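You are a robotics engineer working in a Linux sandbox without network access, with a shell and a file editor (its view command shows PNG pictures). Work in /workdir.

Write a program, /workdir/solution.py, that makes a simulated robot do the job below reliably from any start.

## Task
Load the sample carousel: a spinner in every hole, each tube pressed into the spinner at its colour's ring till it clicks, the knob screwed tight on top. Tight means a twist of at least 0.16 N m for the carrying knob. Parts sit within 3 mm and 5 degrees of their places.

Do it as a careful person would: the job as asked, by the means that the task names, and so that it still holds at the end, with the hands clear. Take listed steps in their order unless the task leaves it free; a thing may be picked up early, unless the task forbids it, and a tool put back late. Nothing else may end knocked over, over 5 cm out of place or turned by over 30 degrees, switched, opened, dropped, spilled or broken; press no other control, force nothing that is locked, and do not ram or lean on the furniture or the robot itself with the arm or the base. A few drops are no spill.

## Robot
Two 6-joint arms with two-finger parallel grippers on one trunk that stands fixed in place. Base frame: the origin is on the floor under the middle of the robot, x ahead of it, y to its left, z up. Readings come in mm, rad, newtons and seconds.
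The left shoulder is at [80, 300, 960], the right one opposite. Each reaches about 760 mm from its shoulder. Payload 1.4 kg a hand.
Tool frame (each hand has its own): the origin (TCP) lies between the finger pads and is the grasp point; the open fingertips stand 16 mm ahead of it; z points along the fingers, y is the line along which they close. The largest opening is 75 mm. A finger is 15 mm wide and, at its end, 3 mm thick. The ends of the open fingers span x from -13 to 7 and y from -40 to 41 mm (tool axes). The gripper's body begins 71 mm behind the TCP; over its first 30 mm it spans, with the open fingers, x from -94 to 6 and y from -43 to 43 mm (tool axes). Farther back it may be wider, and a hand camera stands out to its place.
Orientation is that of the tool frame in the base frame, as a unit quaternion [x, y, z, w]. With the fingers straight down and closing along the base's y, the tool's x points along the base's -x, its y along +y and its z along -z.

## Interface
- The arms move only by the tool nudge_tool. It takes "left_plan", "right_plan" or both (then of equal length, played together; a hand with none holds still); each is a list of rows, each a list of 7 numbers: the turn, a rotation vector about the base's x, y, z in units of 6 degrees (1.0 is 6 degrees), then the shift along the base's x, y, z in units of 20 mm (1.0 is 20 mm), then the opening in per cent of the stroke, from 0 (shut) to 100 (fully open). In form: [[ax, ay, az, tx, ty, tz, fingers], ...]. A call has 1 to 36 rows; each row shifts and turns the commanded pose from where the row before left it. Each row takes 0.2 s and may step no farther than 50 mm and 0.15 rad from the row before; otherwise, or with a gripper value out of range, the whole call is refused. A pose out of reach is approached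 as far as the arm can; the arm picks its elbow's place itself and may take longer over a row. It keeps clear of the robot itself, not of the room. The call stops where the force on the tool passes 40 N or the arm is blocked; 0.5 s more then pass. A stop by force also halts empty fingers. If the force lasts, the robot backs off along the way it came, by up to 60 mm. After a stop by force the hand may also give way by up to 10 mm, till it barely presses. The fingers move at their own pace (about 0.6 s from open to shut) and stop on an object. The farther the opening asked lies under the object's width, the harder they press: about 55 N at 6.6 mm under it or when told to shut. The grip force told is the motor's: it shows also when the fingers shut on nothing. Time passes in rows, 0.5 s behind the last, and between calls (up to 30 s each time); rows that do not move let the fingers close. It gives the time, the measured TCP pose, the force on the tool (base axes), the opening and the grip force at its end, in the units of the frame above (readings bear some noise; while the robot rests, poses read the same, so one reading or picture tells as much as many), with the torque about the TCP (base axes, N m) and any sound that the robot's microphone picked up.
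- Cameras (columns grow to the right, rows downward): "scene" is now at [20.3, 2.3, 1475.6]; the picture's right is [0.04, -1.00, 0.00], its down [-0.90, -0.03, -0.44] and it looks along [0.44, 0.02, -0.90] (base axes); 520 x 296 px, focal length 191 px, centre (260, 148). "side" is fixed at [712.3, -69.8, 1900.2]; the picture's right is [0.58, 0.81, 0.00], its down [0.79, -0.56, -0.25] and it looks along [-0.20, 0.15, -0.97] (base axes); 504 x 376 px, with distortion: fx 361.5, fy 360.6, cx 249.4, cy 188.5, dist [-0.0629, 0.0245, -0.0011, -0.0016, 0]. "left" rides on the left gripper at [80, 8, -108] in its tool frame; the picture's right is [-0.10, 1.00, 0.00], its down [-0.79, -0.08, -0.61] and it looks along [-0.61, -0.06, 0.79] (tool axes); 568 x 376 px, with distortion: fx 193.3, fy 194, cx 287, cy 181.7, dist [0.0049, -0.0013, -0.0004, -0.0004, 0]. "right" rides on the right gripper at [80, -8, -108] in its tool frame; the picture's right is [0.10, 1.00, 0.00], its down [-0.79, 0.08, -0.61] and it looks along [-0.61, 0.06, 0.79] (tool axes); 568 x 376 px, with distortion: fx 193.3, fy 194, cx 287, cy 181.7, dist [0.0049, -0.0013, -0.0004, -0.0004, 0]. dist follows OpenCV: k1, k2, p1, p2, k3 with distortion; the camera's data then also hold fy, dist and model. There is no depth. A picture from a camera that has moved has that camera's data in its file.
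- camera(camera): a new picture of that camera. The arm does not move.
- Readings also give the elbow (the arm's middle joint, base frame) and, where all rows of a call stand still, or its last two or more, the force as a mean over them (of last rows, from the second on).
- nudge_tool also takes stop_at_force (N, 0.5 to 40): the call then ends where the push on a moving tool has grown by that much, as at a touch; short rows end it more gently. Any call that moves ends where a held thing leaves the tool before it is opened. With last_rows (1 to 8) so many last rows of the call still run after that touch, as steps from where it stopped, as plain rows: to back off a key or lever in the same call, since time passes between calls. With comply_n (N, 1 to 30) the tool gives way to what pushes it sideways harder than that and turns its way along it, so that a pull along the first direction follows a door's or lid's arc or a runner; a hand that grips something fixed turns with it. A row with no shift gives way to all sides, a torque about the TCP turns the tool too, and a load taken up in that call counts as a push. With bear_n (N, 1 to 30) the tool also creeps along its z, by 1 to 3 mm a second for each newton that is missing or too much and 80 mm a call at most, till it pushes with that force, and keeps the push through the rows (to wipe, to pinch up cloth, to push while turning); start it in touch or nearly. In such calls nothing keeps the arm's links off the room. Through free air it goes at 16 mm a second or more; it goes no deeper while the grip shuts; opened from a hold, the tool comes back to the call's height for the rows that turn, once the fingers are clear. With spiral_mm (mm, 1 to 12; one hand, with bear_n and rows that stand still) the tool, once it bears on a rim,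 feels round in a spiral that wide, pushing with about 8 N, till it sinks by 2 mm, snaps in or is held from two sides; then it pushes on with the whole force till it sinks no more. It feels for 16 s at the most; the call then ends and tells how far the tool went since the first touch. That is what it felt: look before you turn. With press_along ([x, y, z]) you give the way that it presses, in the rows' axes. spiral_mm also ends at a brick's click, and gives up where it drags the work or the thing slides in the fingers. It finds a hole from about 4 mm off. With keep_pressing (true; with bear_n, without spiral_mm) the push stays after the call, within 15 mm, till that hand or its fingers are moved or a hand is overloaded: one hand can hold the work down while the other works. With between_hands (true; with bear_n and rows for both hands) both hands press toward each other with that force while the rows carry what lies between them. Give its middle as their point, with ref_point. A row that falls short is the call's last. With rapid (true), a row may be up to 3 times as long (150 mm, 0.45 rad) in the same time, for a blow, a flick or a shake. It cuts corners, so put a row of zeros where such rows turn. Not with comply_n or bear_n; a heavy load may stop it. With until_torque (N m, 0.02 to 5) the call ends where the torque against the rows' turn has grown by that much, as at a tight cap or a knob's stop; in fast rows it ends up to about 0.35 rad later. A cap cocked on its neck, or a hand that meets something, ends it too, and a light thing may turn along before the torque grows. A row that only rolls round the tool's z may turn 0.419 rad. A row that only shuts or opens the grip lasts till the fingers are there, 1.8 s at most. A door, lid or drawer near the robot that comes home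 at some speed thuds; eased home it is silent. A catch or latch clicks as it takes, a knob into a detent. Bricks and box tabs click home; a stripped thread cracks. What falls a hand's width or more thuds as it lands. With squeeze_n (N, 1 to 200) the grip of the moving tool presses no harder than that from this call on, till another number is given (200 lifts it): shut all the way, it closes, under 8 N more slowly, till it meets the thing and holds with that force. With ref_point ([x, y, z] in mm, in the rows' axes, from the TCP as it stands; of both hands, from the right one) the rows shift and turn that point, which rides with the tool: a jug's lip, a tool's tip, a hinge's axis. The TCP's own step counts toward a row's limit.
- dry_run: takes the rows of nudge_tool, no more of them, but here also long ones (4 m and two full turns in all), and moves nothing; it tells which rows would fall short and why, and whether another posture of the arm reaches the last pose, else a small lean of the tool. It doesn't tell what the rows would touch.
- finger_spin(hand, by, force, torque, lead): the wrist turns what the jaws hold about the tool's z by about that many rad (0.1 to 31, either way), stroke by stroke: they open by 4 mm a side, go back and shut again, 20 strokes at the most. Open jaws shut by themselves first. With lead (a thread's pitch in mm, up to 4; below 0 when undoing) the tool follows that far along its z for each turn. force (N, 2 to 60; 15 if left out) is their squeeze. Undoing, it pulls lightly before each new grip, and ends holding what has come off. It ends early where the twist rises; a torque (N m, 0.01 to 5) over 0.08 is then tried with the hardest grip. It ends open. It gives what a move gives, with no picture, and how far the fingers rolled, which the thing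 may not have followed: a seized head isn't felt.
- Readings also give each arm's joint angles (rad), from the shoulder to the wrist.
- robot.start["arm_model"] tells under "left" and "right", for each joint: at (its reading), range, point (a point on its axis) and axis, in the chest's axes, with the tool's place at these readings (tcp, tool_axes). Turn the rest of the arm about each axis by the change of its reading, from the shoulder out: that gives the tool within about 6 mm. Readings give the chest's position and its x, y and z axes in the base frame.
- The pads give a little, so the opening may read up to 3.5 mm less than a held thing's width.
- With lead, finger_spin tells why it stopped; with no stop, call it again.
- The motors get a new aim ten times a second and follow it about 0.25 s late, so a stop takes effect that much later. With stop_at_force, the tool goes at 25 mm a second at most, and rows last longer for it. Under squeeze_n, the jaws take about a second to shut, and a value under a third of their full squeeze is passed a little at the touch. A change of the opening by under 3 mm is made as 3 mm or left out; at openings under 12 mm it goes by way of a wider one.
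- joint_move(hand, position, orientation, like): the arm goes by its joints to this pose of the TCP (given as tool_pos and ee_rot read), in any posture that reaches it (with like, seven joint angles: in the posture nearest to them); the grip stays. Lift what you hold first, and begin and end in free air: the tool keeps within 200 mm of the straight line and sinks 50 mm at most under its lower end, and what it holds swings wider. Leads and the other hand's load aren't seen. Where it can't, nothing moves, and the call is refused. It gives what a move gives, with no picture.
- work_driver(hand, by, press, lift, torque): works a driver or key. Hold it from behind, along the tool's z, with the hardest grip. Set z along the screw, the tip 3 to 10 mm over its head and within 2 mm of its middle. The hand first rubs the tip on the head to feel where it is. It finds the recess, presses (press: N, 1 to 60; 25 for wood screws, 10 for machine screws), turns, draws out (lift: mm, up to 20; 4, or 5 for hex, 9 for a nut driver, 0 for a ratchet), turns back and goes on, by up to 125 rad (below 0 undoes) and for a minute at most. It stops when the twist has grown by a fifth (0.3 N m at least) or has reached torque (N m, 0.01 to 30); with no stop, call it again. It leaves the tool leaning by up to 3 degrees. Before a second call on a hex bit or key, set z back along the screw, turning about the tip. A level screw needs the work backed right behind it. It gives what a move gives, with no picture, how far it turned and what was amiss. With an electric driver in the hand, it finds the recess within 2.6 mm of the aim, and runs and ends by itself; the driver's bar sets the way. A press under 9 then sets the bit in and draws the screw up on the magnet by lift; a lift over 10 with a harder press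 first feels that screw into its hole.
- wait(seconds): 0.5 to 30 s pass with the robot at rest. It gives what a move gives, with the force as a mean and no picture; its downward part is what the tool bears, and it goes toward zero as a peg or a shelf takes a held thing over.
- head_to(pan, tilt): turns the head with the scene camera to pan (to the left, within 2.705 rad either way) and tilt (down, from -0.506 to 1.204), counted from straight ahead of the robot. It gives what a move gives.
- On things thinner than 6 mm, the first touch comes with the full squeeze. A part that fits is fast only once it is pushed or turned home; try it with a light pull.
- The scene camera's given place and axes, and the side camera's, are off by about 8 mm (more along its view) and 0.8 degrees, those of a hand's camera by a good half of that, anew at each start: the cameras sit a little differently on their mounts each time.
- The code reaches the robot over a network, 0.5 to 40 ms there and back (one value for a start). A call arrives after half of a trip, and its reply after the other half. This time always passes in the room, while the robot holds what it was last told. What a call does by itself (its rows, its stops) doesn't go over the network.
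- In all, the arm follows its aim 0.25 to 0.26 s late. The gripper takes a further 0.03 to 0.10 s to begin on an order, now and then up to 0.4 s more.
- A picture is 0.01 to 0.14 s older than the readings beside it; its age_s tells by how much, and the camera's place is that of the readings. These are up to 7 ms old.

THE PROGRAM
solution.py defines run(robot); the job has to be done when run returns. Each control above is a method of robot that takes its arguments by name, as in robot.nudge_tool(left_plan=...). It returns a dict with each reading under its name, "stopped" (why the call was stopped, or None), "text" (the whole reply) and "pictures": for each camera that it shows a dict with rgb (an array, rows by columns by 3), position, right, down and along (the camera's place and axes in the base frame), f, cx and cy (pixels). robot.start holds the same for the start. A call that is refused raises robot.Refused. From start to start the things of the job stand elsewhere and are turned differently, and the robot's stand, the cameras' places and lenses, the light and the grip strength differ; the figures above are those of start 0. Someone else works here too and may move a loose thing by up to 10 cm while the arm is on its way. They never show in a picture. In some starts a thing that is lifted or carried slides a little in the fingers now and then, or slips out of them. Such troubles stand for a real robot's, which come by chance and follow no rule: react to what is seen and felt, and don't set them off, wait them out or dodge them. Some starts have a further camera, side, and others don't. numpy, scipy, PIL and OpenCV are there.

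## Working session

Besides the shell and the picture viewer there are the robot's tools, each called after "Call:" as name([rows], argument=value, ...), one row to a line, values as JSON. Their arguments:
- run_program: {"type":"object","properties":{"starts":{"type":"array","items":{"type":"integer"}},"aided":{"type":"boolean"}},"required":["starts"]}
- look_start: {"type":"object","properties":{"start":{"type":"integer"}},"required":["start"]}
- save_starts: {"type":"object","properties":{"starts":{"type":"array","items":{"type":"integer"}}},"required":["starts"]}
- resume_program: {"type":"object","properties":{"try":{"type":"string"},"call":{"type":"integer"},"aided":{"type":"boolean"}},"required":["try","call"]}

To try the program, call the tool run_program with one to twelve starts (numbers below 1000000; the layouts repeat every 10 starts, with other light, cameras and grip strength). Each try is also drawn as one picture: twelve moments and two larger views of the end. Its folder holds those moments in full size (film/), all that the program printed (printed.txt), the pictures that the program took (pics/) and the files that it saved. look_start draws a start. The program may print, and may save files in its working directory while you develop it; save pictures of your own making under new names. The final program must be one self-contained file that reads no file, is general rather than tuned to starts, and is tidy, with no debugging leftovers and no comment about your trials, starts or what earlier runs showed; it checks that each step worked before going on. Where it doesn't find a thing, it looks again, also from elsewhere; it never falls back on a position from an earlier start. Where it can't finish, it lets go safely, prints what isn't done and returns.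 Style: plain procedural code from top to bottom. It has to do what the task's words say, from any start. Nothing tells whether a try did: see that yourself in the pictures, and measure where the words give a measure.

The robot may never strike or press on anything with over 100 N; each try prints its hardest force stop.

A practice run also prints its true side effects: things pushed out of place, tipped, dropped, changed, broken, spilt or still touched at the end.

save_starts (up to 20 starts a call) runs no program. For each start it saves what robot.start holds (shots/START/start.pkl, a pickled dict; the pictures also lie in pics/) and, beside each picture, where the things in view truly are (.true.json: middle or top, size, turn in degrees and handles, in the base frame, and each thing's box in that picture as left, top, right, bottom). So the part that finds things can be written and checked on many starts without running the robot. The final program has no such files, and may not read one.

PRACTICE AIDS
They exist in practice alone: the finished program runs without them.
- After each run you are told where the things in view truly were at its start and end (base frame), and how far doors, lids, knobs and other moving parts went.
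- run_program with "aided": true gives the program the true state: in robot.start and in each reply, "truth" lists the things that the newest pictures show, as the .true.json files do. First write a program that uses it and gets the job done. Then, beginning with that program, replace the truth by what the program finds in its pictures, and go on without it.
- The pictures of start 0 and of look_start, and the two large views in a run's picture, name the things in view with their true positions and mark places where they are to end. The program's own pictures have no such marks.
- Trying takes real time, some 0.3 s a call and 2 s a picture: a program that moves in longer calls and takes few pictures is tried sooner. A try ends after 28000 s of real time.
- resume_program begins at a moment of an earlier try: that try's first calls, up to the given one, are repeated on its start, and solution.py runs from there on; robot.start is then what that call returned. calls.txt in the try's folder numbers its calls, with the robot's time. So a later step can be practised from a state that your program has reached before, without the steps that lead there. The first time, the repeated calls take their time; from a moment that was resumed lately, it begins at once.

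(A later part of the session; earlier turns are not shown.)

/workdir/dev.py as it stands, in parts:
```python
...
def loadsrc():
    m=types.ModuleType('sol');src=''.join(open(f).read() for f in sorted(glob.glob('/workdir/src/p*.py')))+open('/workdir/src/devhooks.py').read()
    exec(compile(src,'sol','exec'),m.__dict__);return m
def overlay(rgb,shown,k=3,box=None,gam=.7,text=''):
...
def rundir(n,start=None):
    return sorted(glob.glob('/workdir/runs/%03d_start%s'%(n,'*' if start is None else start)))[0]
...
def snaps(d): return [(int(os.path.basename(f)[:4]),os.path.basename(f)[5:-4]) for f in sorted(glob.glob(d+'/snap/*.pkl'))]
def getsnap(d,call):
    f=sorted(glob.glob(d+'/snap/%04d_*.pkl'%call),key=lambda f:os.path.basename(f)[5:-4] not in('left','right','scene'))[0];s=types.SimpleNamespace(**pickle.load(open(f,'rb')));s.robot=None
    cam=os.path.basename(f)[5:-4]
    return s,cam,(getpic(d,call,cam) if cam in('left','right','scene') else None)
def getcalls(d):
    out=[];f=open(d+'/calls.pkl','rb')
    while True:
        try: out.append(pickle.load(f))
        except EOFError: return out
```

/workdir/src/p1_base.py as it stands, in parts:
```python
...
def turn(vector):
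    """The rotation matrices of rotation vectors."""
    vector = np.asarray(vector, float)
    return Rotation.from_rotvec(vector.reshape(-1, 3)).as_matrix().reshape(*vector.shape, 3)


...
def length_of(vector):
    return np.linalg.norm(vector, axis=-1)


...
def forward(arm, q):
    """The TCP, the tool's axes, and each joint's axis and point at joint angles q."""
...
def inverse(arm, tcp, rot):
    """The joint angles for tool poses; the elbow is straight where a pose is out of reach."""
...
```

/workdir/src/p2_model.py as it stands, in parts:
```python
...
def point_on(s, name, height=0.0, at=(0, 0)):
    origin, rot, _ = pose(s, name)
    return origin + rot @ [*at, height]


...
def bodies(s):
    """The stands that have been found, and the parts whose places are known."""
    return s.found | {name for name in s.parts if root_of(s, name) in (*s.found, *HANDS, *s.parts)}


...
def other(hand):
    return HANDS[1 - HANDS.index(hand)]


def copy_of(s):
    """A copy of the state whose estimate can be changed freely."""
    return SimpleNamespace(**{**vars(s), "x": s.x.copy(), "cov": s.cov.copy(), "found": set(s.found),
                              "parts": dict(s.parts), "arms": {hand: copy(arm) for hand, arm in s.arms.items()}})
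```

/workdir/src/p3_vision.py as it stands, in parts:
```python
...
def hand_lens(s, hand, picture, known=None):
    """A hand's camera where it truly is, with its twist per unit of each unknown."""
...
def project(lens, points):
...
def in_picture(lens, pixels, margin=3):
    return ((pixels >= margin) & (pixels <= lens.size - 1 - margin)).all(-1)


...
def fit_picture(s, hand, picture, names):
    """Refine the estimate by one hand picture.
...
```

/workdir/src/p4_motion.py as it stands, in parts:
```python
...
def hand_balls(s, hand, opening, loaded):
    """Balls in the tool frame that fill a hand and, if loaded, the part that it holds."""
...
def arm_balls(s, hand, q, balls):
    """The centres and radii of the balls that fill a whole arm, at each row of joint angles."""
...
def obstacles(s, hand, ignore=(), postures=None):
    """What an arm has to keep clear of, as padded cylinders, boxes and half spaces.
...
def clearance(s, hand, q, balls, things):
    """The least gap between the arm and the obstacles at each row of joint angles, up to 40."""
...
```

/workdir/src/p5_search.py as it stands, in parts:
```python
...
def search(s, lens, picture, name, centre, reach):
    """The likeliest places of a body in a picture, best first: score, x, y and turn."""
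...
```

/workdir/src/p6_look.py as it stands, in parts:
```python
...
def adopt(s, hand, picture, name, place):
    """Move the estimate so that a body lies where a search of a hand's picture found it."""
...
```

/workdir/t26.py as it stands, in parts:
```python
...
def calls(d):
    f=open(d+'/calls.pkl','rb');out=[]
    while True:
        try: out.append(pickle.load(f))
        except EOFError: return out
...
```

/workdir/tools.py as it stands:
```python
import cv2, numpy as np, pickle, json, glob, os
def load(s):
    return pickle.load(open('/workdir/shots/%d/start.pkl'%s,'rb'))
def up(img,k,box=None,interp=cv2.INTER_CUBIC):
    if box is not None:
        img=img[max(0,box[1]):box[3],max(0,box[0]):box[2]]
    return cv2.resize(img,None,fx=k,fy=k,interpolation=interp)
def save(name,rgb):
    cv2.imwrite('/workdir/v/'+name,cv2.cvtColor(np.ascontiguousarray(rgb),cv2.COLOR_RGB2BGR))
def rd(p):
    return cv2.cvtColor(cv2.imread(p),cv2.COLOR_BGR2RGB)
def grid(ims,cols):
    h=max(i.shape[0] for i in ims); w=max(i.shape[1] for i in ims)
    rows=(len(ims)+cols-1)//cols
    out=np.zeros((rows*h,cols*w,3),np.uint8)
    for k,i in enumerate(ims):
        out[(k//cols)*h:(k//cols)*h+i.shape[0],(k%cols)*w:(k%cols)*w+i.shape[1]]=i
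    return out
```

```bash
cd /workdir && python - <<'E'
import re,glob,numpy as np
for f in sorted(glob.glob('runs/022_*/log.txt')):
    t=open(f).read();out=[];calls=[]
    for seg in t.split(' PLAN ')[1:]:
        v=np.array([[float(x) for x in m.split()] for m in re.findall(r'in hand \[([^\]]*)\]',seg)])
        n=re.findall(r'^\[(\d+) ',seg,re.M)
        calls.append('%d/%d'%(int(n[-1])-int(n[0]) if n else 0,seg.count('ENTER')))
        if len(v) and (np.abs(v[:,[0,2]]).max()>2.5 or np.abs(v[:,4]).max()>4): out.append((seg.split(' to ')[0],v[0].tolist(),v[1].tolist() if len(v)>1 else None,np.abs(v).max(0).tolist()))
    print(f[5:16],' '.join(calls))
    for o in out: print('    ',o)
E
grep -c thud runs/022_*/log.txt | tr '\n' ' '; grep -h "push" runs/022_*/log.txt | awk '$5=="True"{c[$4]++} END{for(k in c) print k,c[k]}'; grep -h SEATED runs/022_*/log.txt | sed -e 's/.*SEATED//' | awk -F'[][]' '{split($2,a," "); m=a[1]*a[2]; if (a[3]*a[4]>m) m=a[3]*a[4]; split($4,b," "); if (m<14 || b[3]>4 || b[3]<-2.5) print}'
```

```text
022_start30 27/1 31/1 26/1 30/1 26/1 31/1 28/1 32/1 2/0 1/0 1/0 1/0
     ('spinner 5', [-2.32, -0.01, 0.81, 0.11, -4.07], [-3.07, 0.01, 0.86, 0.25, -4.44], [3.22, 0.07, 0.87, 0.34, 4.46])
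     ('spinner 1', [-3.52, 0.17, 0.97, 0.49, -4.67], [-4.4, 0.18, 1.04, 0.44, -5.11], [4.77, 0.21, 1.06, 0.49, 5.11])
022_start31 38/2 28/1 23/1 11/0 30/1 30/1 47/1 26/1 35/1 55/1 49/1 67/1 91/2 57/1 61/1 63/1 85/1 347/1
     ('spinner 8', [-0.7, -0.04, 0.17, -0.09, 0.76], [0.32, -0.13, 0.75, -0.28, -1.9], [1.25, 0.13, 0.89, 0.4, 4.02])
     ('spinner 3', [-1.85, 0.2, 2.42, 1.0, -4.98], [-2.79, 0.17, 2.46, 1.13, -5.47], [2.79, 0.2, 2.48, 1.21, 5.61])
     ('purple tube', [1.47, -0.2, -1.17, 0.17, 1.06], [2.83, -0.23, -0.78, 0.15, 1.26], [2.83, 0.23, 1.17, 0.18, 1.26])
     ('red tube', [0.63, -0.19, 0.01, 0.04, -1.06], [5.4, -0.13, 1.01, 0.24, 2.12], [7.59, 0.19, 1.06, 0.24, 2.58])
     ('black tube', [-1.0, 0.1, 0.87, 0.18, 0.38], [-2.75, -0.09, 0.58, 0.34, -0.86], [2.79, 0.12, 0.87, 0.73, 1.37])
022_start32 37/1 41/1 27/1 27/1 31/1 25/1 32/1 27/1 48/1 47/1 57/1 54/1 74/1 63/1 109/1
     ('spinner 4', [0.35, -0.06, 0.59, -0.15, -3.4], [-0.36, -0.07, 0.63, -0.11, -4.08], [0.87, 0.07, 0.64, 0.15, 4.21])
022_start33 33/1 26/1 30/1 32/1 25/1 32/1 34/1 33/1 51/1 58/1 49/1 54/1 54/1 86/1 56/1 59/1 367/4
     ('spinner 5', [-3.0, 0.11, -3.15, 0.1, -0.11], [-3.31, 0.04, -3.25, 0.03, -0.59], [3.54, 0.11, 3.25, 0.1, 0.59])
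     ('spinner 6', [-2.27, 0.05, 0.92, 0.05, -3.8], [-3.17, 0.05, 0.96, 0.24, -4.26], [3.21, 0.05, 1.14, 0.27, 4.26])
     ('spinner 8', [-1.85, 0.04, 0.85, 0.12, -3.99], [-2.53, 0.08, 0.9, 0.3, -4.34], [2.58, 0.08, 0.91, 0.45, 4.39])
     ('spinner 4', [-2.06, -0.05, 0.86, -0.83, -4.23], [-3.14, 0.05, 0.93, -0.93, -4.41], [3.38, 0.15, 0.94, 1.1, 4.46])
     ('knob', [-0.93, 0.14, -0.13, 0.15, 1.06], [0.46, 0.03, -0.39, 0.17, 2.49], [0.93, 0.14, 0.46, 0.27, 4.62])
022_start34 34/1 32/1 29/1 33/1 30/1 35/1 30/1 34/1 50/1 82/1 68/1 54/1 49/1 62/1 51/1 55/1 791/6
     ('spinner 1', [-1.18, -0.04, 0.73, -0.45, -4.01], [-2.94, 0.01, 0.69, -0.51, -4.36], [3.65, 0.09, 0.76, 0.65, 4.51])
     ('knob', [-0.98, 0.07, 0.81, 0.08, 1.58], [0.2, 0.01, 0.55, 0.12, 2.41], [0.98, 0.15, 0.81, 0.63, 5.26])
022_start35 35/1 29/1 45/1 33/1 32/1 27/1 28/1 34/1 55/1 15/0 5/0 1/0 2/0
     ('spinner 1', [-0.71, 0.06, 1.06, 0.71, -4.68], [-1.83, -0.04, 1.11, 1.01, -4.66], [1.87, 0.14, 1.12, 1.01, 4.7])
     ('spinner 8', [-0.23, 0.07, -0.14, -0.41, -1.64], [-4.06, 0.2, 0.56, -0.27, -4.77], [4.52, 0.23, 0.62, 0.41, 5.58])
     ('spinner 4', [-2.14, 0.2, 0.69, 0.24, -3.29], [-3.02, 0.29, 0.79, 0.53, -3.6], [3.3, 0.31, 0.81, 0.58, 3.64])
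022_start36 28/1 112/8
022_start37 
022_start38 25/1 27/1 25/1 39/1 28/1 30/1 32/1 26/1 93/3 53/1 79/1 53/1 58/1 60/1 55/1 58/1 780/1
     ('spinner 7', [-2.75, 0.1, 0.81, 0.82, -3.81], [-3.72, 0.09, 0.88, 0.84, -4.15], [4.03, 0.1, 0.9, 0.86, 4.47])
022_start39 26/1 26/1 28/1 30/1 25/1 26/1 30/1 26/1 50/1 49/1 54/1 57/1 46/1 59/1 115/1
022_start41 30/1 14/0
022_start46 34/1 97/2
runs/022_start30/log.txt:0 runs/022_start31/log.txt:0 runs/022_start32/log.txt:0 runs/022_start33/log.txt:0 runs/022_start34/log.txt:0 runs/022_start35/log.txt:1 runs/022_start36/log.txt:0 runs/022_start37/log.txt:0 runs/022_start38/log.txt:0 runs/022_start39/log.txt:0 runs/022_start41/log.txt:0 runs/022_start46/log.txt:0 11.50 21
14 24
```

```bash
cd /workdir && for k in 33 34 38 31; do echo == $k; awk '/PLAN knob/{f=1} /TIGHTEN/{f=0} f' runs/022_start$k/log.txt | grep -E "ENTER|lowered|PLAN" | cut -c1-150; done; echo; awk '/PLAN green/{f=1} /PRESS/{f=0} f' runs/022_start38/log.txt | grep -E "ENTER|lowered|PLAN" | cut -c1-150; grep -h ENTER runs/022_*/log.txt | awk -F'[][]' '{split($4,a," "); printf "%.1f/%.0f ", sqrt(a[1]^2+a[2]^2), a[3]}'
```

```text
== 33
[788 2435s] PLAN knob to None left cost 0.08 tilt 51.00 depth 8.00
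[820 2517s] lowered to [0.2  0.47 1.67] [0.15 0.5 ] 79.81
[821 2521s] lowered to [0.2  0.47 1.67] [0.15 0.5 ] 79.81
[822 2525s] lowered to [0.07 0.15 1.66] [0.01 0.18] 79.81
[825 2532s] ENTER [-0.05  0.26  1.76] F [0.4, -0.1, 1.3] in hand [ 0.64 -0.   -0.38  0.22  2.83]
[836 2560s] lowered to [ 1.18 -0.37  2.04] [ 1.11 -0.33] 81.02
[837 2564s] lowered to [ 1.34 -0.25  1.95] [ 1.28 -0.21] 80.90
[838 2568s] lowered to [ 2.   -0.86  3.02] [ 1.9 -0.8] 80.79
[842 2577s] lowered to [ 0.16 -0.51  2.12] [ 0.09 -0.47] 78.90
[843 2580s] lowered to [ 0.52 -0.72  1.79] [ 0.46 -0.68] 78.78
[844 2584s] lowered to [ 0.52 -0.72  1.79] [ 0.46 -0.68] 78.78
[847 2590s] ENTER [ 1.07 -1.69  2.61] F [0.9, -1.5, 1.0] in hand [-0.1   0.01 -0.3   0.22  2.87]
[858 2621s] lowered to [0.28 0.06 2.59] [0.19 0.11] 80.79
[859 2625s] lowered to [ 0.64 -0.14  2.87] [ 0.54 -0.09] 80.79
[860 2629s] lowered to [ 0.61 -1.11  2.58] [ 0.53 -1.06] 80.67
[863 2638s] ENTER [ 1.38 -1.21  2.53] F [1.4, -0.7, 0.6] in hand [ 0.35  0.   -0.36  0.25  3.11]
[867 2649s] lowered to [-0.55 -0.13  0.89] [-0.59 -0.11] 80.67
[868 2654s] lowered to [-0.55 -0.13  0.89] [-0.59 -0.11] 80.67
[869 2658s] lowered to [-0.94 -1.04  0.89] [-0.97 -1.03] 80.67
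[872 2666s] ENTER [-1.05  0.08 -1.93] F [0.6, -0.3, 2.2] in hand [ 0.33 -0.   -0.23  0.25  4.62]
== 34
[803 2522s] PLAN knob to None left cost 0.18 tilt 51.00 depth 8.00
[832 2592s] lowered to [-0.04  0.49  1.61] [-0.09  0.51] 62.68
[833 2595s] lowered to [0.77 0.05 2.81] [0.69 0.1 ] 62.40
[834 2598s] lowered to [ 0.76 -0.02  2.81] [0.68 0.02] 62.40
[837 2605s] ENTER [ 2.14 -0.28  2.78] F [-0.8, 0.7, -1.1] in hand [ 0.39 -0.02  0.54  0.22  2.64]
[855 2656s] lowered to [-0.16  0.27  1.95] [-0.23  0.3 ] 64.11
[856 2660s] lowered to [-0.05 -0.31  2.59] [-0.13 -0.26] 64.00
[857 2665s] lowered to [-0.23  0.39  1.74] [-0.28  0.42] 64.11
[860 2672s] ENTER [-0.13 -0.22  2.01] F [1.2, -0.9, 1.8] in hand [-0.09 -0.05  0.54  0.35  2.79]
[867 2688s] lowered to [-0.34  0.63  2.11] [-0.4   0.66] 64.92
[868 2692s] lowered to [-0.34  0.63  2.11] [-0.4   0.66] 64.92
[869 2696s] lowered to [-0.03  0.46  1.7 ] [-0.09  0.49] 64.80
[872 2704s] ENTER [ 0.23 -0.28  2.18] F [-1.4, 1.3, 4.5] in hand [-0.54 -0.06  0.77  0.41  3.07]
[883 2734s] lowered to [ 0.41 -0.09  1.68] [ 0.36 -0.06] 64.57
[884 2739s] lowered to [0.76 0.3  1.97] [0.69 0.33] 64.52
[885 2744s] lowered to [ 0.58 -0.09  1.97] [ 0.52 -0.06] 64.52
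[888 2752s] ENTER [ 2.27 -0.39  2.67] F [0.2, -0.7, -0.4] in hand [ 0.29 -0.1   0.66  0.54  3.68]
[898 2786s] lowered to [-0.25  0.88  1.  ] [-0.28  0.89] 66.69
[899 2791s] lowered to [0.18 0.99 0.52] [0.16 0.99] 66.58
[900 2796s] lowered to [0.18 0.99 0.52] [0.16 0.99] 66.58
[903 2806s] ENTER [-0.09  0.06  1.22] F [1.2, -0.3, 0.4] in hand [ 0.66 -0.14  0.6   0.59  4.07]
[914 2843s] lowered to [-0.33 -1.02  0.59] [-0.35 -1.01] 66.58
[915 2847s] lowered to [-0.33 -1.02  0.59] [-0.35 -1.01] 66.58
[916 2851s] lowered to [-0.19 -1.1   0.89] [-0.22 -1.08] 66.52
[919 2860s] ENTER [-1.01 -0.11 -1.97] F [0.8, -0.8, 0.2] in hand [ 0.06 -0.12  0.74  0.63  5.26]
== 38
[818 2561s] PLAN knob to None left cost 0.14 tilt 51.00 depth 8.00
[842 2617s] lowered to [-0.37  0.59 -2.17] [-0.29  0.54] 65.37
[845 2625s] ENTER [-0.02 -0.22 -2.14] F [0.5, -1.1, 1.3] in hand [-0.84 -0.03 -0.2   0.49 -2.19]
== 31
[877 2694s] PLAN knob to None left cost 0.11 tilt 51.00 depth 8.00
[907 2781s] lowered to [ 2.29 -1.29  5.51] [ 2.12 -1.21] 38.22
[917 2809s] lowered to [1.08 0.64 2.52] [1.   0.68] 34.38
[918 2813s] lowered to [-0.07  0.68 -1.84] [0.   0.65] 34.89
[921 2821s] ENTER [-0.72 -0.13 -2.23] F [-2.4, 1.6, -0.7] in hand [ 0.17  0.06 -0.05 -0.09 -2.1 ]

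[290 887s] PLAN green tube to 3 right cost 3.12 tilt 84.00 depth 41.33
[325 984s] lowered to [-0.18 -0.29 -0.5 ] [-0.14 -0.27] 48.41
[326 989s] lowered to [-0.1  -0.24 -0.03] [-0.1  -0.24] 48.47
[327 995s] lowered to [-0.32 -0.05 -0.48] [-0.29 -0.03] 48.41
[330 1004s] ENTER [ -3.28   0.54 -13.41] F [1.5, 0.0, -0.8] in hand [-0.52  0.03  0.1  -0.44  1.85]
[339 1029s] lowered to [ 1.02 -0.53  2.62] [ 0.84 -0.65] 52.20
[340 1033s] lowered to [ 1.24 -0.09  3.56] [ 0.99 -0.25] 52.08
[341 1037s] lowered to [ 0.92 -0.6   2.22] [ 0.76 -0.7 ] 52.31
[344 1046s] ENTER [ 3.41 -0.71  1.57] F [1.2, 1.4, 1.4] in hand [-0.62  0.    0.21 -0.43  2.91]
[363 1107s] lowered to [0.92 0.47 1.69] [0.8 0.4] 49.62
[364 1112s] lowered to [ 0.35  0.12 -1.54] [0.46 0.19] 49.62
[367 1120s] ENTER [  0.96   0.14 -12.69] F [2.7, 1.0, -0.7] in hand [-0.23  0.07  0.24 -0.36  0.9 ]
1.6/-8 0.1/-14 0.7/-13 0.3/-13 1.5/-13 1.1/-14 1.2/-14 1.3/-10 1.2/-5 1.9/-8 0.6/-12 0.8/-12 1.3/-13 1.2/-13 1.5/-13 1.2/-14 0.8/-13 0.9/-13 0.6/-10 2.0/-14 3.1/-13 1.9/-12 0.3/-11 1.6/-14 2.0/-12 0.6/-14 0.7/-2 0.2/-7 0.1/-13 2.0/-9 1.0/-16 1.4/-16 1.8/-16 1.5/-14 1.8/-14 0.4/-12 0.7/-10 1.0/-9 0.9/-16 0.9/-16 1.6/-15 0.2/-17 1.6/-13 1.4/-13 0.9/-14 0.4/-16 1.3/-12 2.0/-14 1.1/-13 1.8/-13 0.3/-14 1.5/-15 2.1/-13 1.8/-13 0.7/-15 1.0/-16 0.6/-16 1.1/-16 0.3/2 2.0/3 1.8/3 1.1/-2 2.3/-17 1.0/-15 0.8/-19 0.1/-13 0.6/-15 0.7/-15 0.4/-15 1.6/-13 0.5/-14 1.3/-16 0.6/-15 0.9/-14 0.3/-12 0.8/-16 0.5/-15 0.6/-14 2.2/3 0.3/2 0.4/2 2.3/3 0.1/1 1.0/-2 1.3/-11 0.9/-8 0.7/-15 1.0/-14 1.9/-19 1.2/-12 1.0/-10 1.8/-13 0.9/-13 0.9/-15 1.2/-5 2.4/-5 1.5/-2 1.3/-4 1.2/-5 1.9/-3 2.8/-5 1.3/-3 2.0/-13 0.6/-15 0.3/-14 0.9/-17 0.6/-14 0.3/-15 0.8/-13 0.7/-15 3.3/-13 3.5/2 1.0/-13 0.6/-13 0.5/-13 0.7/-15 0.3/-12 0.4/-16 0.7/-18 0.5/-17 0.2/-2 0.8/-11 0.4/-14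 1.2/-12 0.5/-15 1.1/-12 0.7/-10 0.7/-13 0.9/-12 0.0/-13 0.0/-15 0.1/-12 0.3/-15 0.1/-13 1.1/-13 0.7/-14 0.5/-9 0.8/-10 2.5/-7 3.0/-7 
```

```bash
cd /workdir && cat t22.py; python - <<'E'
from dev import *
print([x for x in snaps(rundir(22,34)) if 825<x[0]<875 or 905<x[0]<925])
E
python t22.py knob 22,34,830 22,34,831 22,34,836 22,34,837 22,34,859 22,34,860 22,34,918 22,34,919
```

```text
"zoomed fit of a named body: t22.py name run,start,call ..."
from dev import *
M=loadsrc()
def view(name,run,start,call,k=6):
    s,cam,pic=getsnap(rundir(run,start),call)
    before=M.point_on(s,name,M.grip_of(name).height if name in s.parts else 100)
    r=M.fit_picture(s,cam,pic,sorted(M.bodies(s)))
    p=M.point_on(s,name,M.grip_of(name).height if name in s.parts else 100)
    u=M.project(M.hand_lens(s,cam,pic),p[None])[0].round().astype(int)
    H,W=pic['rgb'].shape[:2];u=np.array([W-1-u[0],H-1-u[1]]);u=np.clip(u,[50,50],[W-51,H-51])
    print(run,start,call,r.get(name),p-before)
    return overlay(pic['rgb'],s.shown,k=k,box=(u[0]-50,u[1]-50,u[0]+50,u[1]+50),text='%d/%d %d %.2f/%d'%(run,start,call,*r.get(name,(0,0))))
ims=[];name=None
for x in sys.argv[1:]:
    if x[0].isdigit(): ims.append(view(name,*map(int,x.split(','))))
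    else: name=x
while len(ims)%4: ims.append(ims[0]*0)
save('t22.png',np.vstack([np.hstack(ims[i:i+4]) for i in range(0,len(ims),4)]))
[(826, 'right'), (830, 'left'), (831, 'right'), (836, 'left'), (837, 'right'), (839, 'left'), (840, 'right'), (844, 'left'), (845, 'right'), (847, 'left'), (848, 'right'), (853, 'left'), (854, 'right'), (859, 'left'), (860, 'right'), (862, 'left'), (863, 'right'), (865, 'left'), (866, 'right'), (871, 'left'), (872, 'right'), (874, 'left'), (906, 'right'), (909, 'left'), (910, 'right'), (912, 'left'), (913, 'right'), (918, 'left'), (919, 'right'), (924, 'right')]
22 34 830 (np.float64(0.6941176470588235), 85) [0.08 0.29 0.73]
22 34 831 (np.float64(0.782608695652174), 23) [ 0.18 -0.04 -0.04]
22 34 836 (np.float64(0.6823529411764706), 85) [-0.06  0.5   0.62]
22 34 837 (np.float64(0.75), 20) [ 0.44 -0.07 -0.02]
22 34 859 (np.float64(0.6781609195402298), 87) [ 0.38  0.45 -0.04]
22 34 860 (np.float64(1.0), 11) [ 0.02  0.   -0.01]
22 34 918 (np.float64(0.5876288659793815), 97) [-0.37  0.2   0.88]
22 34 919 (np.float64(1.0), 9) [ 0.05  0.   -0.01]
```

View /workdir/v/t22.png

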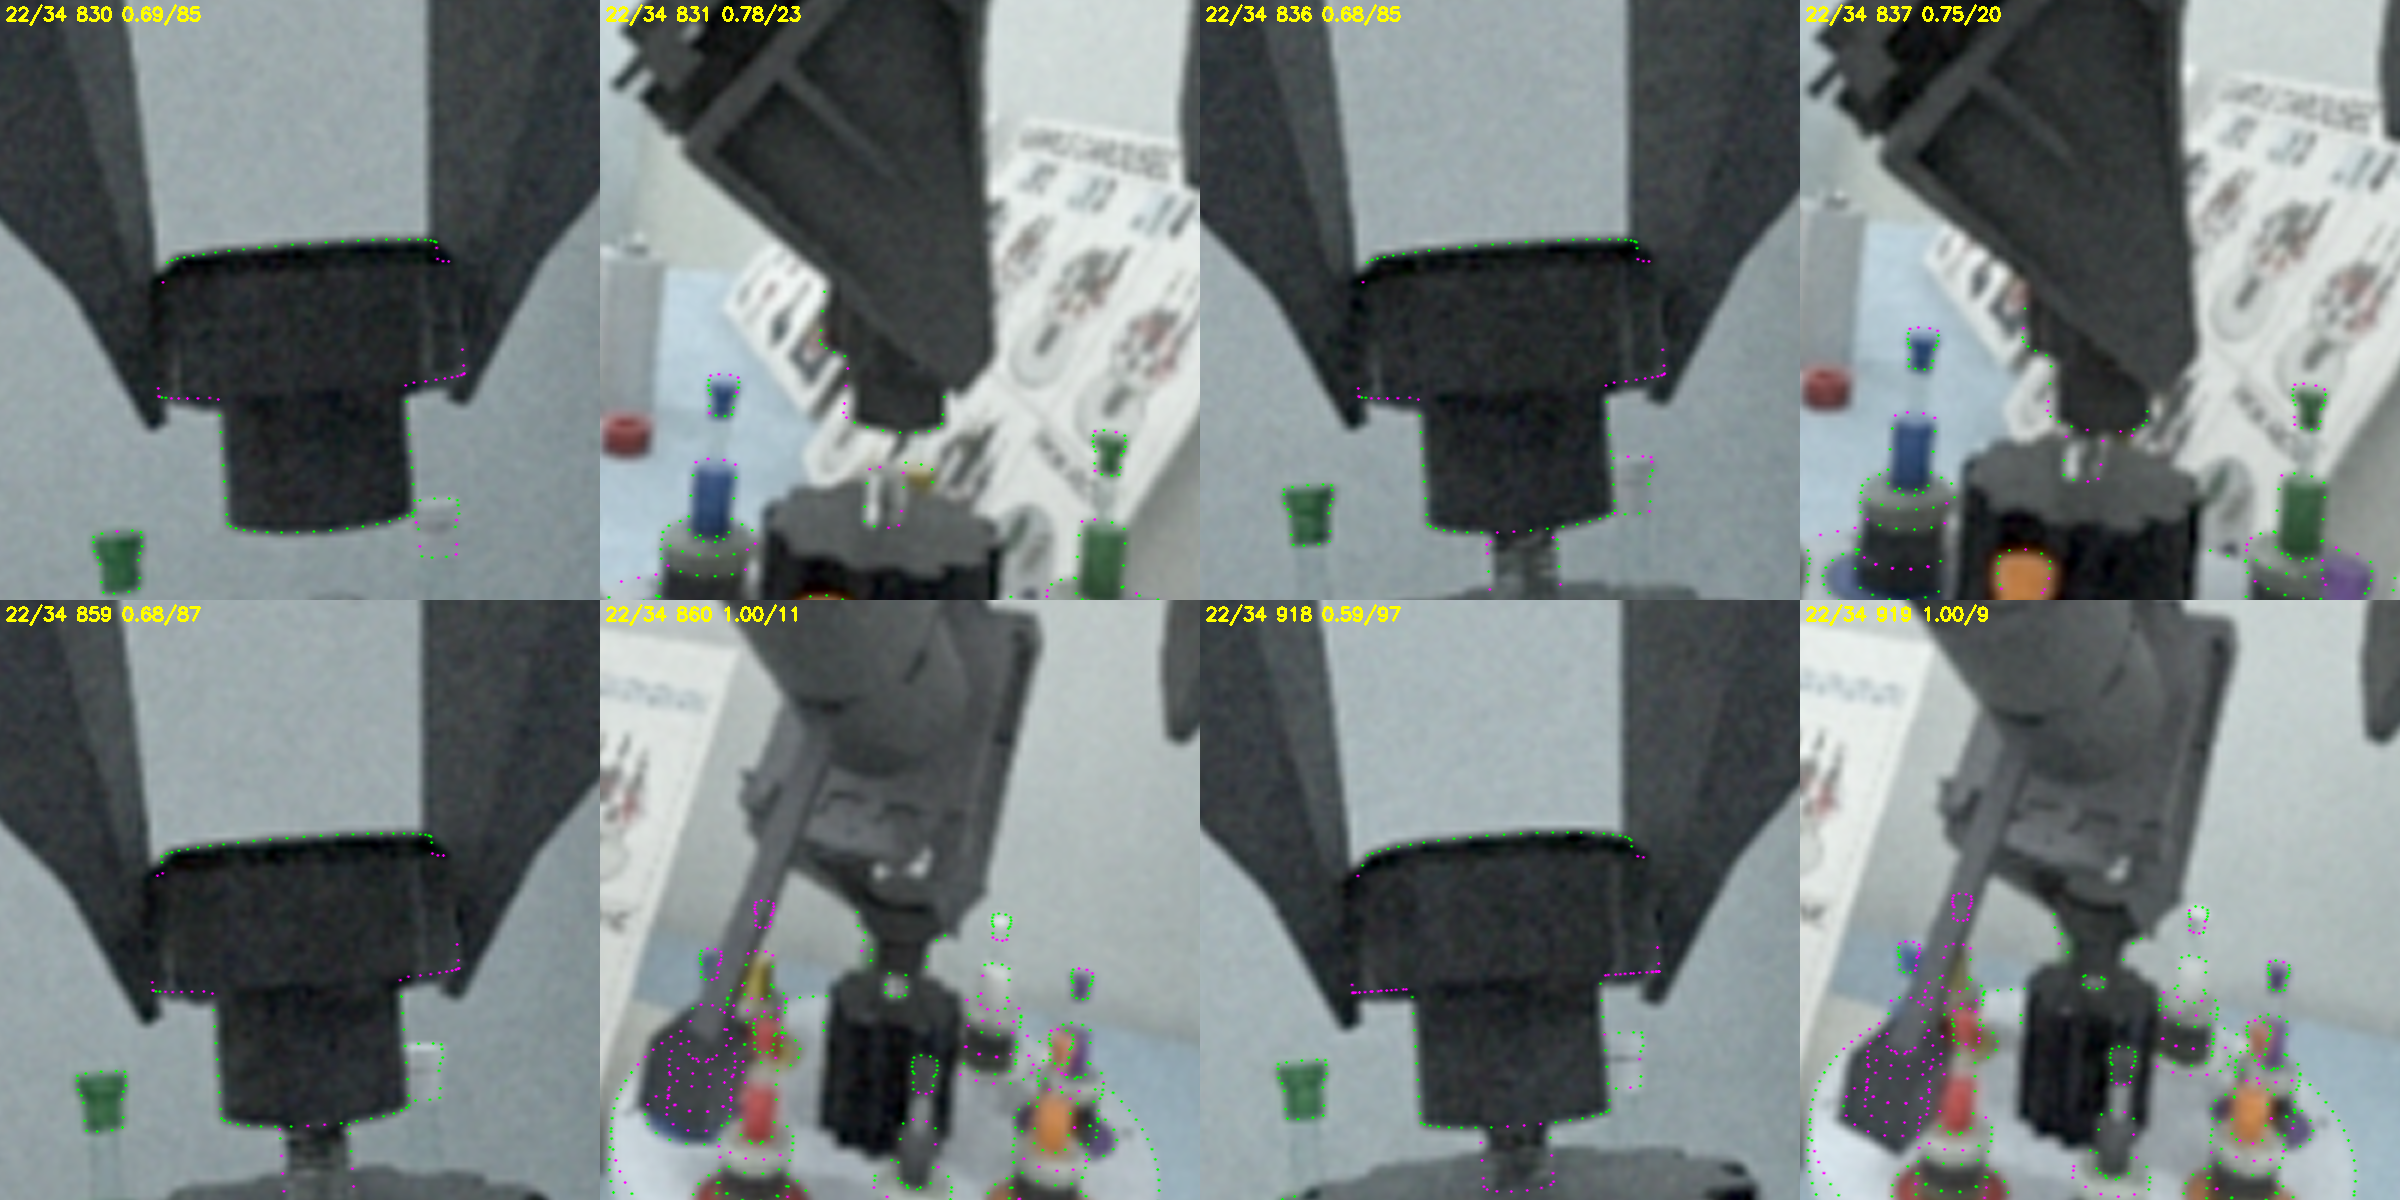

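```bash
cd /workdir && cat > t29.py <<'E'
from dev import *
M=loadsrc()
ims=[]
for c in (14,16):
    s,cam,pic=getsnap(rundir(22,37),c)
    for place in M.search(s,M.hand_lens(s,cam,pic),pic,'tube rack',M.point_on(s,'tube rack'),90)[:1]:
        t=M.copy_of(s);M.adopt(t,cam,pic,'tube rack',place)
        r=M.fit_picture(t,cam,pic,['tube rack']);print(place,r,t.x[t.index['tube rack']])
        ims.append(overlay(pic['rgb'],t.shown,k=3,box=(150,170,400,376),gam=1))
        l=M.hand_lens(t,cam,pic)
        for nm,p in (('top',(0,0,60)),('side',(0,46,30)),('side2',(95,0,30)),('side3',(0,-46,30)),('bench',(130,0,0)),('bench',(0,90,0)),('bench',(-130,0,0))):
            u=M.project(l,M.point_on(t,'tube rack',p[2],p[:2])[None])[0].round().astype(int)
            if M.in_picture(l,u): print(nm,pic['rgb'][u[1]-1:u[1]+2,u[0]-1:u[0]+2].mean((0,1)))
save('t29.png',np.hstack(ims))
E
python t29.py
cat > t30.py <<'E'
"my clearance of commanded rows where the robot's guard spoke"
from dev import *
import re
M=loadsrc()
for st in (31,32,33,39,46):
    d=rundir(22,st);C=getcalls(d);S=[c for c,t in snaps(d)];k=0
    for i,(n,name,kw,o) in enumerate(C):
        if 'would meet' in o.get('text','') and k<3:
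            k+=1
            s,_,_=getsnap(d,max(c for c in S if c<n));h='left' if 'left_plan' in kw else 'right'
            prev=[c for c in C[:i] if c[1]!='camera'][-1][3]
            for g in M.HANDS: s.arms[g].q=np.array(prev[g+'_joint angles'])[M.JOINTS];s.arms[g].opening=prev[g+'_opening']
            arm=s.arms[h];tcp,rot=M.forward(arm,arm.q)[:2];Q=[]
            for r in np.array(kw[h+'_plan']):
                tcp=tcp+20*r[3:6];rot=M.turn(r[:3]*6*M.DEG)@rot;Q.append(M.inverse(arm,tcp,rot))
            th=M.obstacles(s,h,M.bodies(s));th.walls=th.walls[:1]*[1,1,1,0]
            print(st,n,h,re.findall(r'row \d+: [^)]*',o['text'])[0][:70],M.clearance(s,h,np.array(Q),M.hand_balls(s,h,arm.opening,False),th).round()[:12])
E
python t30.py
```

```text
(np.float32(0.65472955), np.float64(448.650603555742), np.float64(-268.1651683280508), np.float64(2.0943951023931953)) {np.str_('tube rack'): (np.float64(0.3090909090909091), 110)} [ 458.07 -265.      2.11]
top [169.44 180.67 171.89]
side [116.44 128.   123.89]
side2 [179.67 191.56 182.78]
side3 [165.33 176.22 167.11]
bench [120.67 142.56 146.67]
bench [110.56 131.33 134.89]
(np.float32(0.53404254), np.float64(468.650603555742), np.float64(-260.1651683280508), np.float64(2.303834612632515)) {np.str_('tube rack'): (np.float64(0.37037037037037035), 108)} [ 484.47 -266.39    2.24]
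top [177.78 188.89 180.22]
side [172.33 183.78 174.56]
side2 [139.44 150.11 146.67]
side3 [141.33 136.33  79.44]
bench [138.78 161.67 166.33]
bench [170.78 182.44 173.56]
31 339 left row 7: the arm would meet the other arm; short by 9.0 mm and 0.0 rad [ 29.  24.  18.  12.   1.  -3.  -6.  -8.  -9.  -9. -10. -10.]
31 343 left row 1: the arm would meet the other arm; short by 6.0 mm and 0.017 rad [ -6. -10. -10. -10.  -8.  -6.  -3.   1.   6.  13.  20.  22.]
32 717 right row 3: the arm would meet the other arm; short by 5.0 mm and 0.017 rad [32. 29. 27. 28. 28. 28. 28. 27. 29. 33. 38.]
32 719 right row 3: the arm would meet the other arm; short by 24.0 mm and 0.07 rad [33. 29. 28. 29. 29. 29. 29. 28. 29. 33. 39.]
32 721 right row 3: the arm would meet the other arm; short by 36.0 mm and 0.105 ra [31. 27. 28. 30. 30. 30. 30. 28. 27. 31. 38.]
33 407 right row 4: the arm would meet the other arm; short by 13.0 mm and 0.0 rad [34. 31. 30. 32. 33. 28. 35. 40. 40. 40. 40. 40.]
39 698 left row 4: the arm would meet the robot's body; short by 11.0 mm and 0.052 [24. 13.  2. -9. -9. -9. -9.  2. 13. 24. 33.]
39 700 left row 3: the arm would meet the robot's body; short by 7.0 mm and 0.017  [ 22.   9.  -3. -15. -15. -15. -15.  -3.  10.  23.  33.]
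39 702 left row 3: the arm would meet the robot's body; short by 18.0 mm and 0.07  [ 20.   5.  -9. -23. -23. -23. -23.  -9.   6.  21.  33.]
46 160 left row 3: the arm would meet the other arm; short by 29.0 mm and 0.052 ra [22. 21. 21. 21. 21. 21. 23.]
```

View /workdir/v/t29.png

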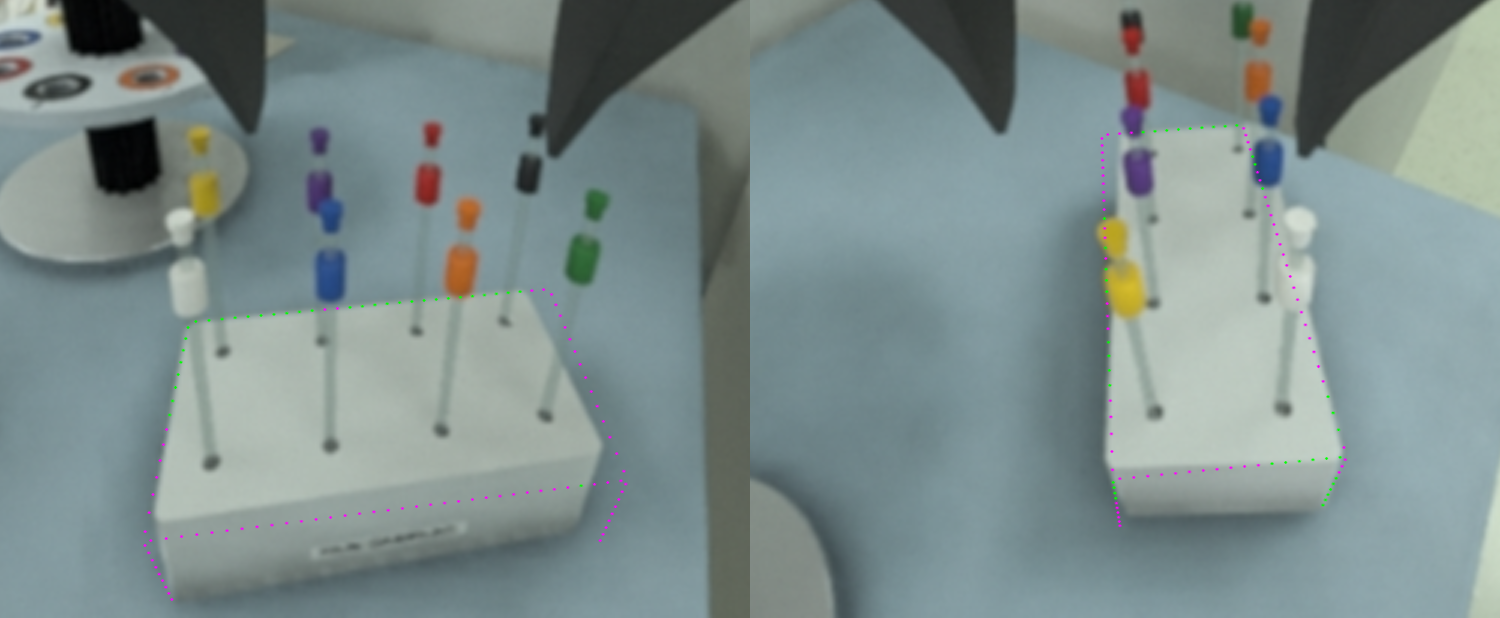

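```bash
cd /workdir && cat > t30.py <<'E'
"closest ball pairs where the robot's guard spoke, and where it did not"
from dev import *
import re
M=loadsrc()
LAB=['fing']*32+['body']*12+['motor']*3+['rod']*4+['cam']+['fore%d'%i for i in range(6)]+['up1','up2']
rows=[]
for d in sorted(glob.glob('runs/02[02]_start*')):
    C=getcalls(d);S=[c for c,t in snaps(d)];s,_,_=getsnap(d,S[0]);s.x[:]=0
    prev=None
    for n,name,kw,o in C:
        if name=='camera': continue
        if name=='nudge_tool' and prev:
            h='left' if 'left_plan' in kw else 'right';g=M.other(h)
            q={k:np.array(o[k+'_joint angles'])[M.JOINTS] for k in M.HANDS};arm=s.arms[h]
            hit='meet the other' in o['text']
            if hit:
                k=int(re.findall(r'row (\d+):',o['text'])[0]);tcp,rot=M.forward(arm,np.array(prev[h+'_joint angles'])[M.JOINTS])[:2]
                for r in np.array(kw[h+'_plan'])[:k]: tcp=tcp+20*r[3:6];rot=M.turn(r[:3]*6*M.DEG)@rot
                q[h]=M.inverse(arm,tcp,rot)
            (a,ra),(b,rb)=[M.arm_balls(s,k,q[k],M.hand_balls(s,k,o[k+'_opening'],False)) for k in (h,g)]
            D=M.length_of(a[0][:,None]-b[0])-ra[:,None]-rb
            i,j=np.unravel_index(D.argmin(),D.shape)
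            if hit or D.min()<62: rows.append((hit,round(D.min()),LAB[i],LAB[j],d[5:],n,a[0][i].round(),b[0][j].round()))
        prev=o
seen=set()
for r in sorted(rows,key=lambda r:r[:2]):
    key=(r[0],r[2],r[3],r[4])
    if key not in seen: seen.add(key);print(*r)
E
python t30.py
```

```text
False 30 fing fing 022_start46 29 [ 504.   68. 1023.] [458.  61. 994.]
False 34 motor fing 022_start32 367 [ 320. -226. 1030.] [ 267. -285. 1038.]
False 36 cam fing 020_start26 29 [ 411.  136. 1013.] [395.  90. 964.]
False 36 motor fing 022_start33 315 [ 333. -187. 1084.] [ 285. -253. 1124.]
False 37 body fing 022_start35 382 [ 298. -261.  991.] [ 264. -284. 1024.]
False 37 fing fing 022_start36 29 [ 515.   87. 1023.] [466.  58. 998.]
False 39 motor fing 020_start23 304 [ 330. -185. 1078.] [ 283. -251. 1124.]
False 39 motor fing 022_start31 333 [ 270. -217.  950.] [ 258. -262. 1019.]
False 40 fing body 022_start31 118 [ 583.   14. 1039.] [ 597.   79. 1035.]
False 40 fing motor 022_start35 165 [ 531.   30. 1117.] [ 552.  122. 1116.]
False 40 fing body 022_start35 402 [ 266. -261. 1024.] [ 318. -231. 1002.]
False 41 fing fing 022_start32 72 [ 642.    4. 1048.] [ 639.   67. 1065.]
False 41 motor fing 022_start35 172 [ 556.  121. 1100.] [ 531.   30. 1117.]
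False 43 body fing 022_start32 430 [ 585.  -26. 1145.] [ 545.   30. 1133.]
False 44 fore5 fing 022_start30 123 [ 481.  132. 1109.] [ 456.   39. 1093.]
False 44 fing fore5 022_start32 329 [ 494.  -58. 1118.] [ 522. -151. 1113.]
False 44 fore5 fing 022_start32 332 [ 522. -151. 1114.] [ 494.  -58. 1117.]
False 44 fing body 022_start32 420 [ 545.   31. 1132.] [ 579.  -41. 1125.]
False 46 fing fing 022_start30 251 [ 513.    8. 1004.] [ 511.  -54. 1003.]
False 46 body fing 022_start31 121 [ 605.   90. 1023.] [ 583.   14. 1039.]
False 46 fing fing 022_start31 367 [664.  69. 998.] [626.  28. 992.]
False 47 fing fing 020_start26 27 [ 512.  104. 1014.] [459.  63. 994.]
False 47 body fing 022_start34 417 [ 601.  -16. 1095.] [ 541.   27. 1105.]
False 47 fore5 fing 022_start39 451 [ 206.  408. 1140.] [ 263.  326. 1129.]
False 48 fing body 020_start20 48 [ 547.   -9. 1074.] [ 605.   38. 1085.]
False 48 motor fing 022_start30 120 [ 529.  111. 1087.] [ 456.   39. 1093.]
False 48 body fing 022_start30 282 [457. -13. 989.] [ 426.  -68. 1002.]
False 48 fing motor 022_start31 249 [ 455.  -73. 1109.] [ 518.    8. 1105.]
False 48 fing body 022_start34 413 [ 541.   27. 1105.] [ 602.  -16. 1098.]
False 48 fing fing 022_start35 104 [604.  18. 990.] [ 645.   63. 1008.]
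False 49 fore4 fing 022_start32 341 [ 478. -167. 1021.] [ 466.  -74. 1048.]
False 49 fing body 022_start33 551 [ 406.  176. 1112.] [ 470.  135. 1106.]
False 49 body fing 022_start33 554 [ 470.  135. 1106.] [ 406.  176. 1112.]
False 49 body fing 022_start36 58 [617. -13. 985.] [592.  47. 992.]
False 50 fing body 022_start30 48 [ 547.  -11. 1074.] [ 605.   40. 1080.]
False 50 fing fing 022_start39 363 [ 411.  211. 1073.] [ 462.  158. 1081.]
False 50 fing body 022_start41 84 [ 592.  -71. 1050.] [ 624.   -4. 1035.]
False 51 body fing 020_start20 51 [ 607.   41. 1064.] [ 547.   -9. 1074.]
False 51 fore4 fing 022_start31 919 [ 439.  103. 1147.] [ 400.   11. 1139.]
False 51 body fing 022_start39 238 [352. 320. 959.] [343. 253. 962.]
False 51 body fing 022_start46 65 [615. -11. 978.] [596.  51. 992.]
False 52 fing fing 020_start28 550 [ 537.  117. 1118.] [ 514.  189. 1107.]
False 52 fing motor 022_start30 111 [ 456.   40. 1093.] [ 525.  115. 1127.]
False 52 body body 022_start32 293 [ 526.   21. 1076.] [ 500.  -55. 1083.]
False 52 motor fing 022_start34 613 [ 454.   31. 1049.] [ 389.  113. 1047.]
False 53 fing fing 020_start21 48 [689. -19. 965.] [691.  39. 968.]
False 53 fing motor 020_start23 296 [ 265. -260. 1036.] [ 297. -169. 1016.]
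False 54 fing fore4 022_start31 914 [ 401.   11. 1140.] [ 445.  102. 1158.]
False 54 fore3 motor 022_start46 145 [ 443.  177. 1091.] [ 387.   58. 1108.]
False 55 fing body 022_start36 47 [ 578.   59. 1091.] [ 632.   -3. 1090.]
False 55 motor fing 022_start39 234 [ 311.  341. 1094.] [ 338.  238. 1062.]
False 55 fore4 fing 022_start39 459 [ 204.  404. 1164.] [ 263.  326. 1129.]
False 56 motor cam 022_start32 25 [ 375.   -2. 1059.] [ 371.  108. 1013.]
False 56 fing motor 022_start32 434 [ 483.    4. 1148.] [ 509. -102. 1129.]
False 56 fore5 fing 022_start33 400 [ 462.  -97. 1040.] [ 430.    6. 1030.]
False 56 fore3 motor 022_start36 122 [ 440.  180. 1098.] [ 387.   58. 1109.]
False 56 motor fing 022_start38 433 [ 546.   84. 1112.] [ 506.  -17. 1112.]
False 56 motor fore3 022_start46 116 [ 387.   58. 1108.] [ 443.  179. 1094.]
False 57 motor fore3 022_start36 96 [ 387.   56. 1106.] [ 440.  180. 1099.]
False 57 fing body 022_start46 49 [ 581.   62. 1091.] [ 634.   -3. 1092.]
False 58 body fing 020_start26 50 [ 639.    7. 1063.] [ 577.   64. 1051.]
False 58 fing fing 022_start34 27 [ 516.   87. 1043.] [463.  53. 993.]
False 58 body fing 022_start38 368 [ 580.   74. 1018.] [ 582.  146. 1005.]
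False 59 fing body 020_start23 242 [ 418.   35. 1013.] [ 446.  104. 1023.]
False 59 body fing 020_start23 248 [ 451.  104. 1011.] [ 418.   36. 1013.]
False 59 fing fing 022_start38 650 [ 564.   75. 1061.] [ 566.    1. 1065.]
False 60 fing motor 022_start34 604 [ 403.  126. 1122.] [ 455.   32. 1162.]
False 61 motor fing 020_start20 130 [ 522.  111. 1084.] [ 498.   -2. 1091.]
False 61 fore4 motor 022_start33 397 [ 418. -120. 1148.] [ 350.   -1. 1130.]
False 61 fing fing 022_start33 592 [ 566.   99. 1059.] [ 538.   31. 1080.]
False 61 fing body 022_start38 420 [ 506.  -16. 1112.] [ 573.   38. 1107.]
False 62 fing body 022_start39 226 [ 337.  235. 1032.] [ 352.  321. 1028.]
False 62 body fing 022_start41 67 [ 641.   67. 1045.] [ 590.  -15. 1049.]
True 7 motor fing 022_start31 343 [ 304. -236. 1003.] [ 265. -262. 1024.]
True 54 fore3 motor 022_start46 160 [ 446.  173. 1081.] [ 387.   58. 1109.]
True 59 fore4 fing 022_start32 721 [ 427.  -81. 1091.] [ 373.   13. 1094.]
True 64 fore5 motor 022_start33 407 [ 434. -119. 1142.] [ 350.   -1. 1130.]
```

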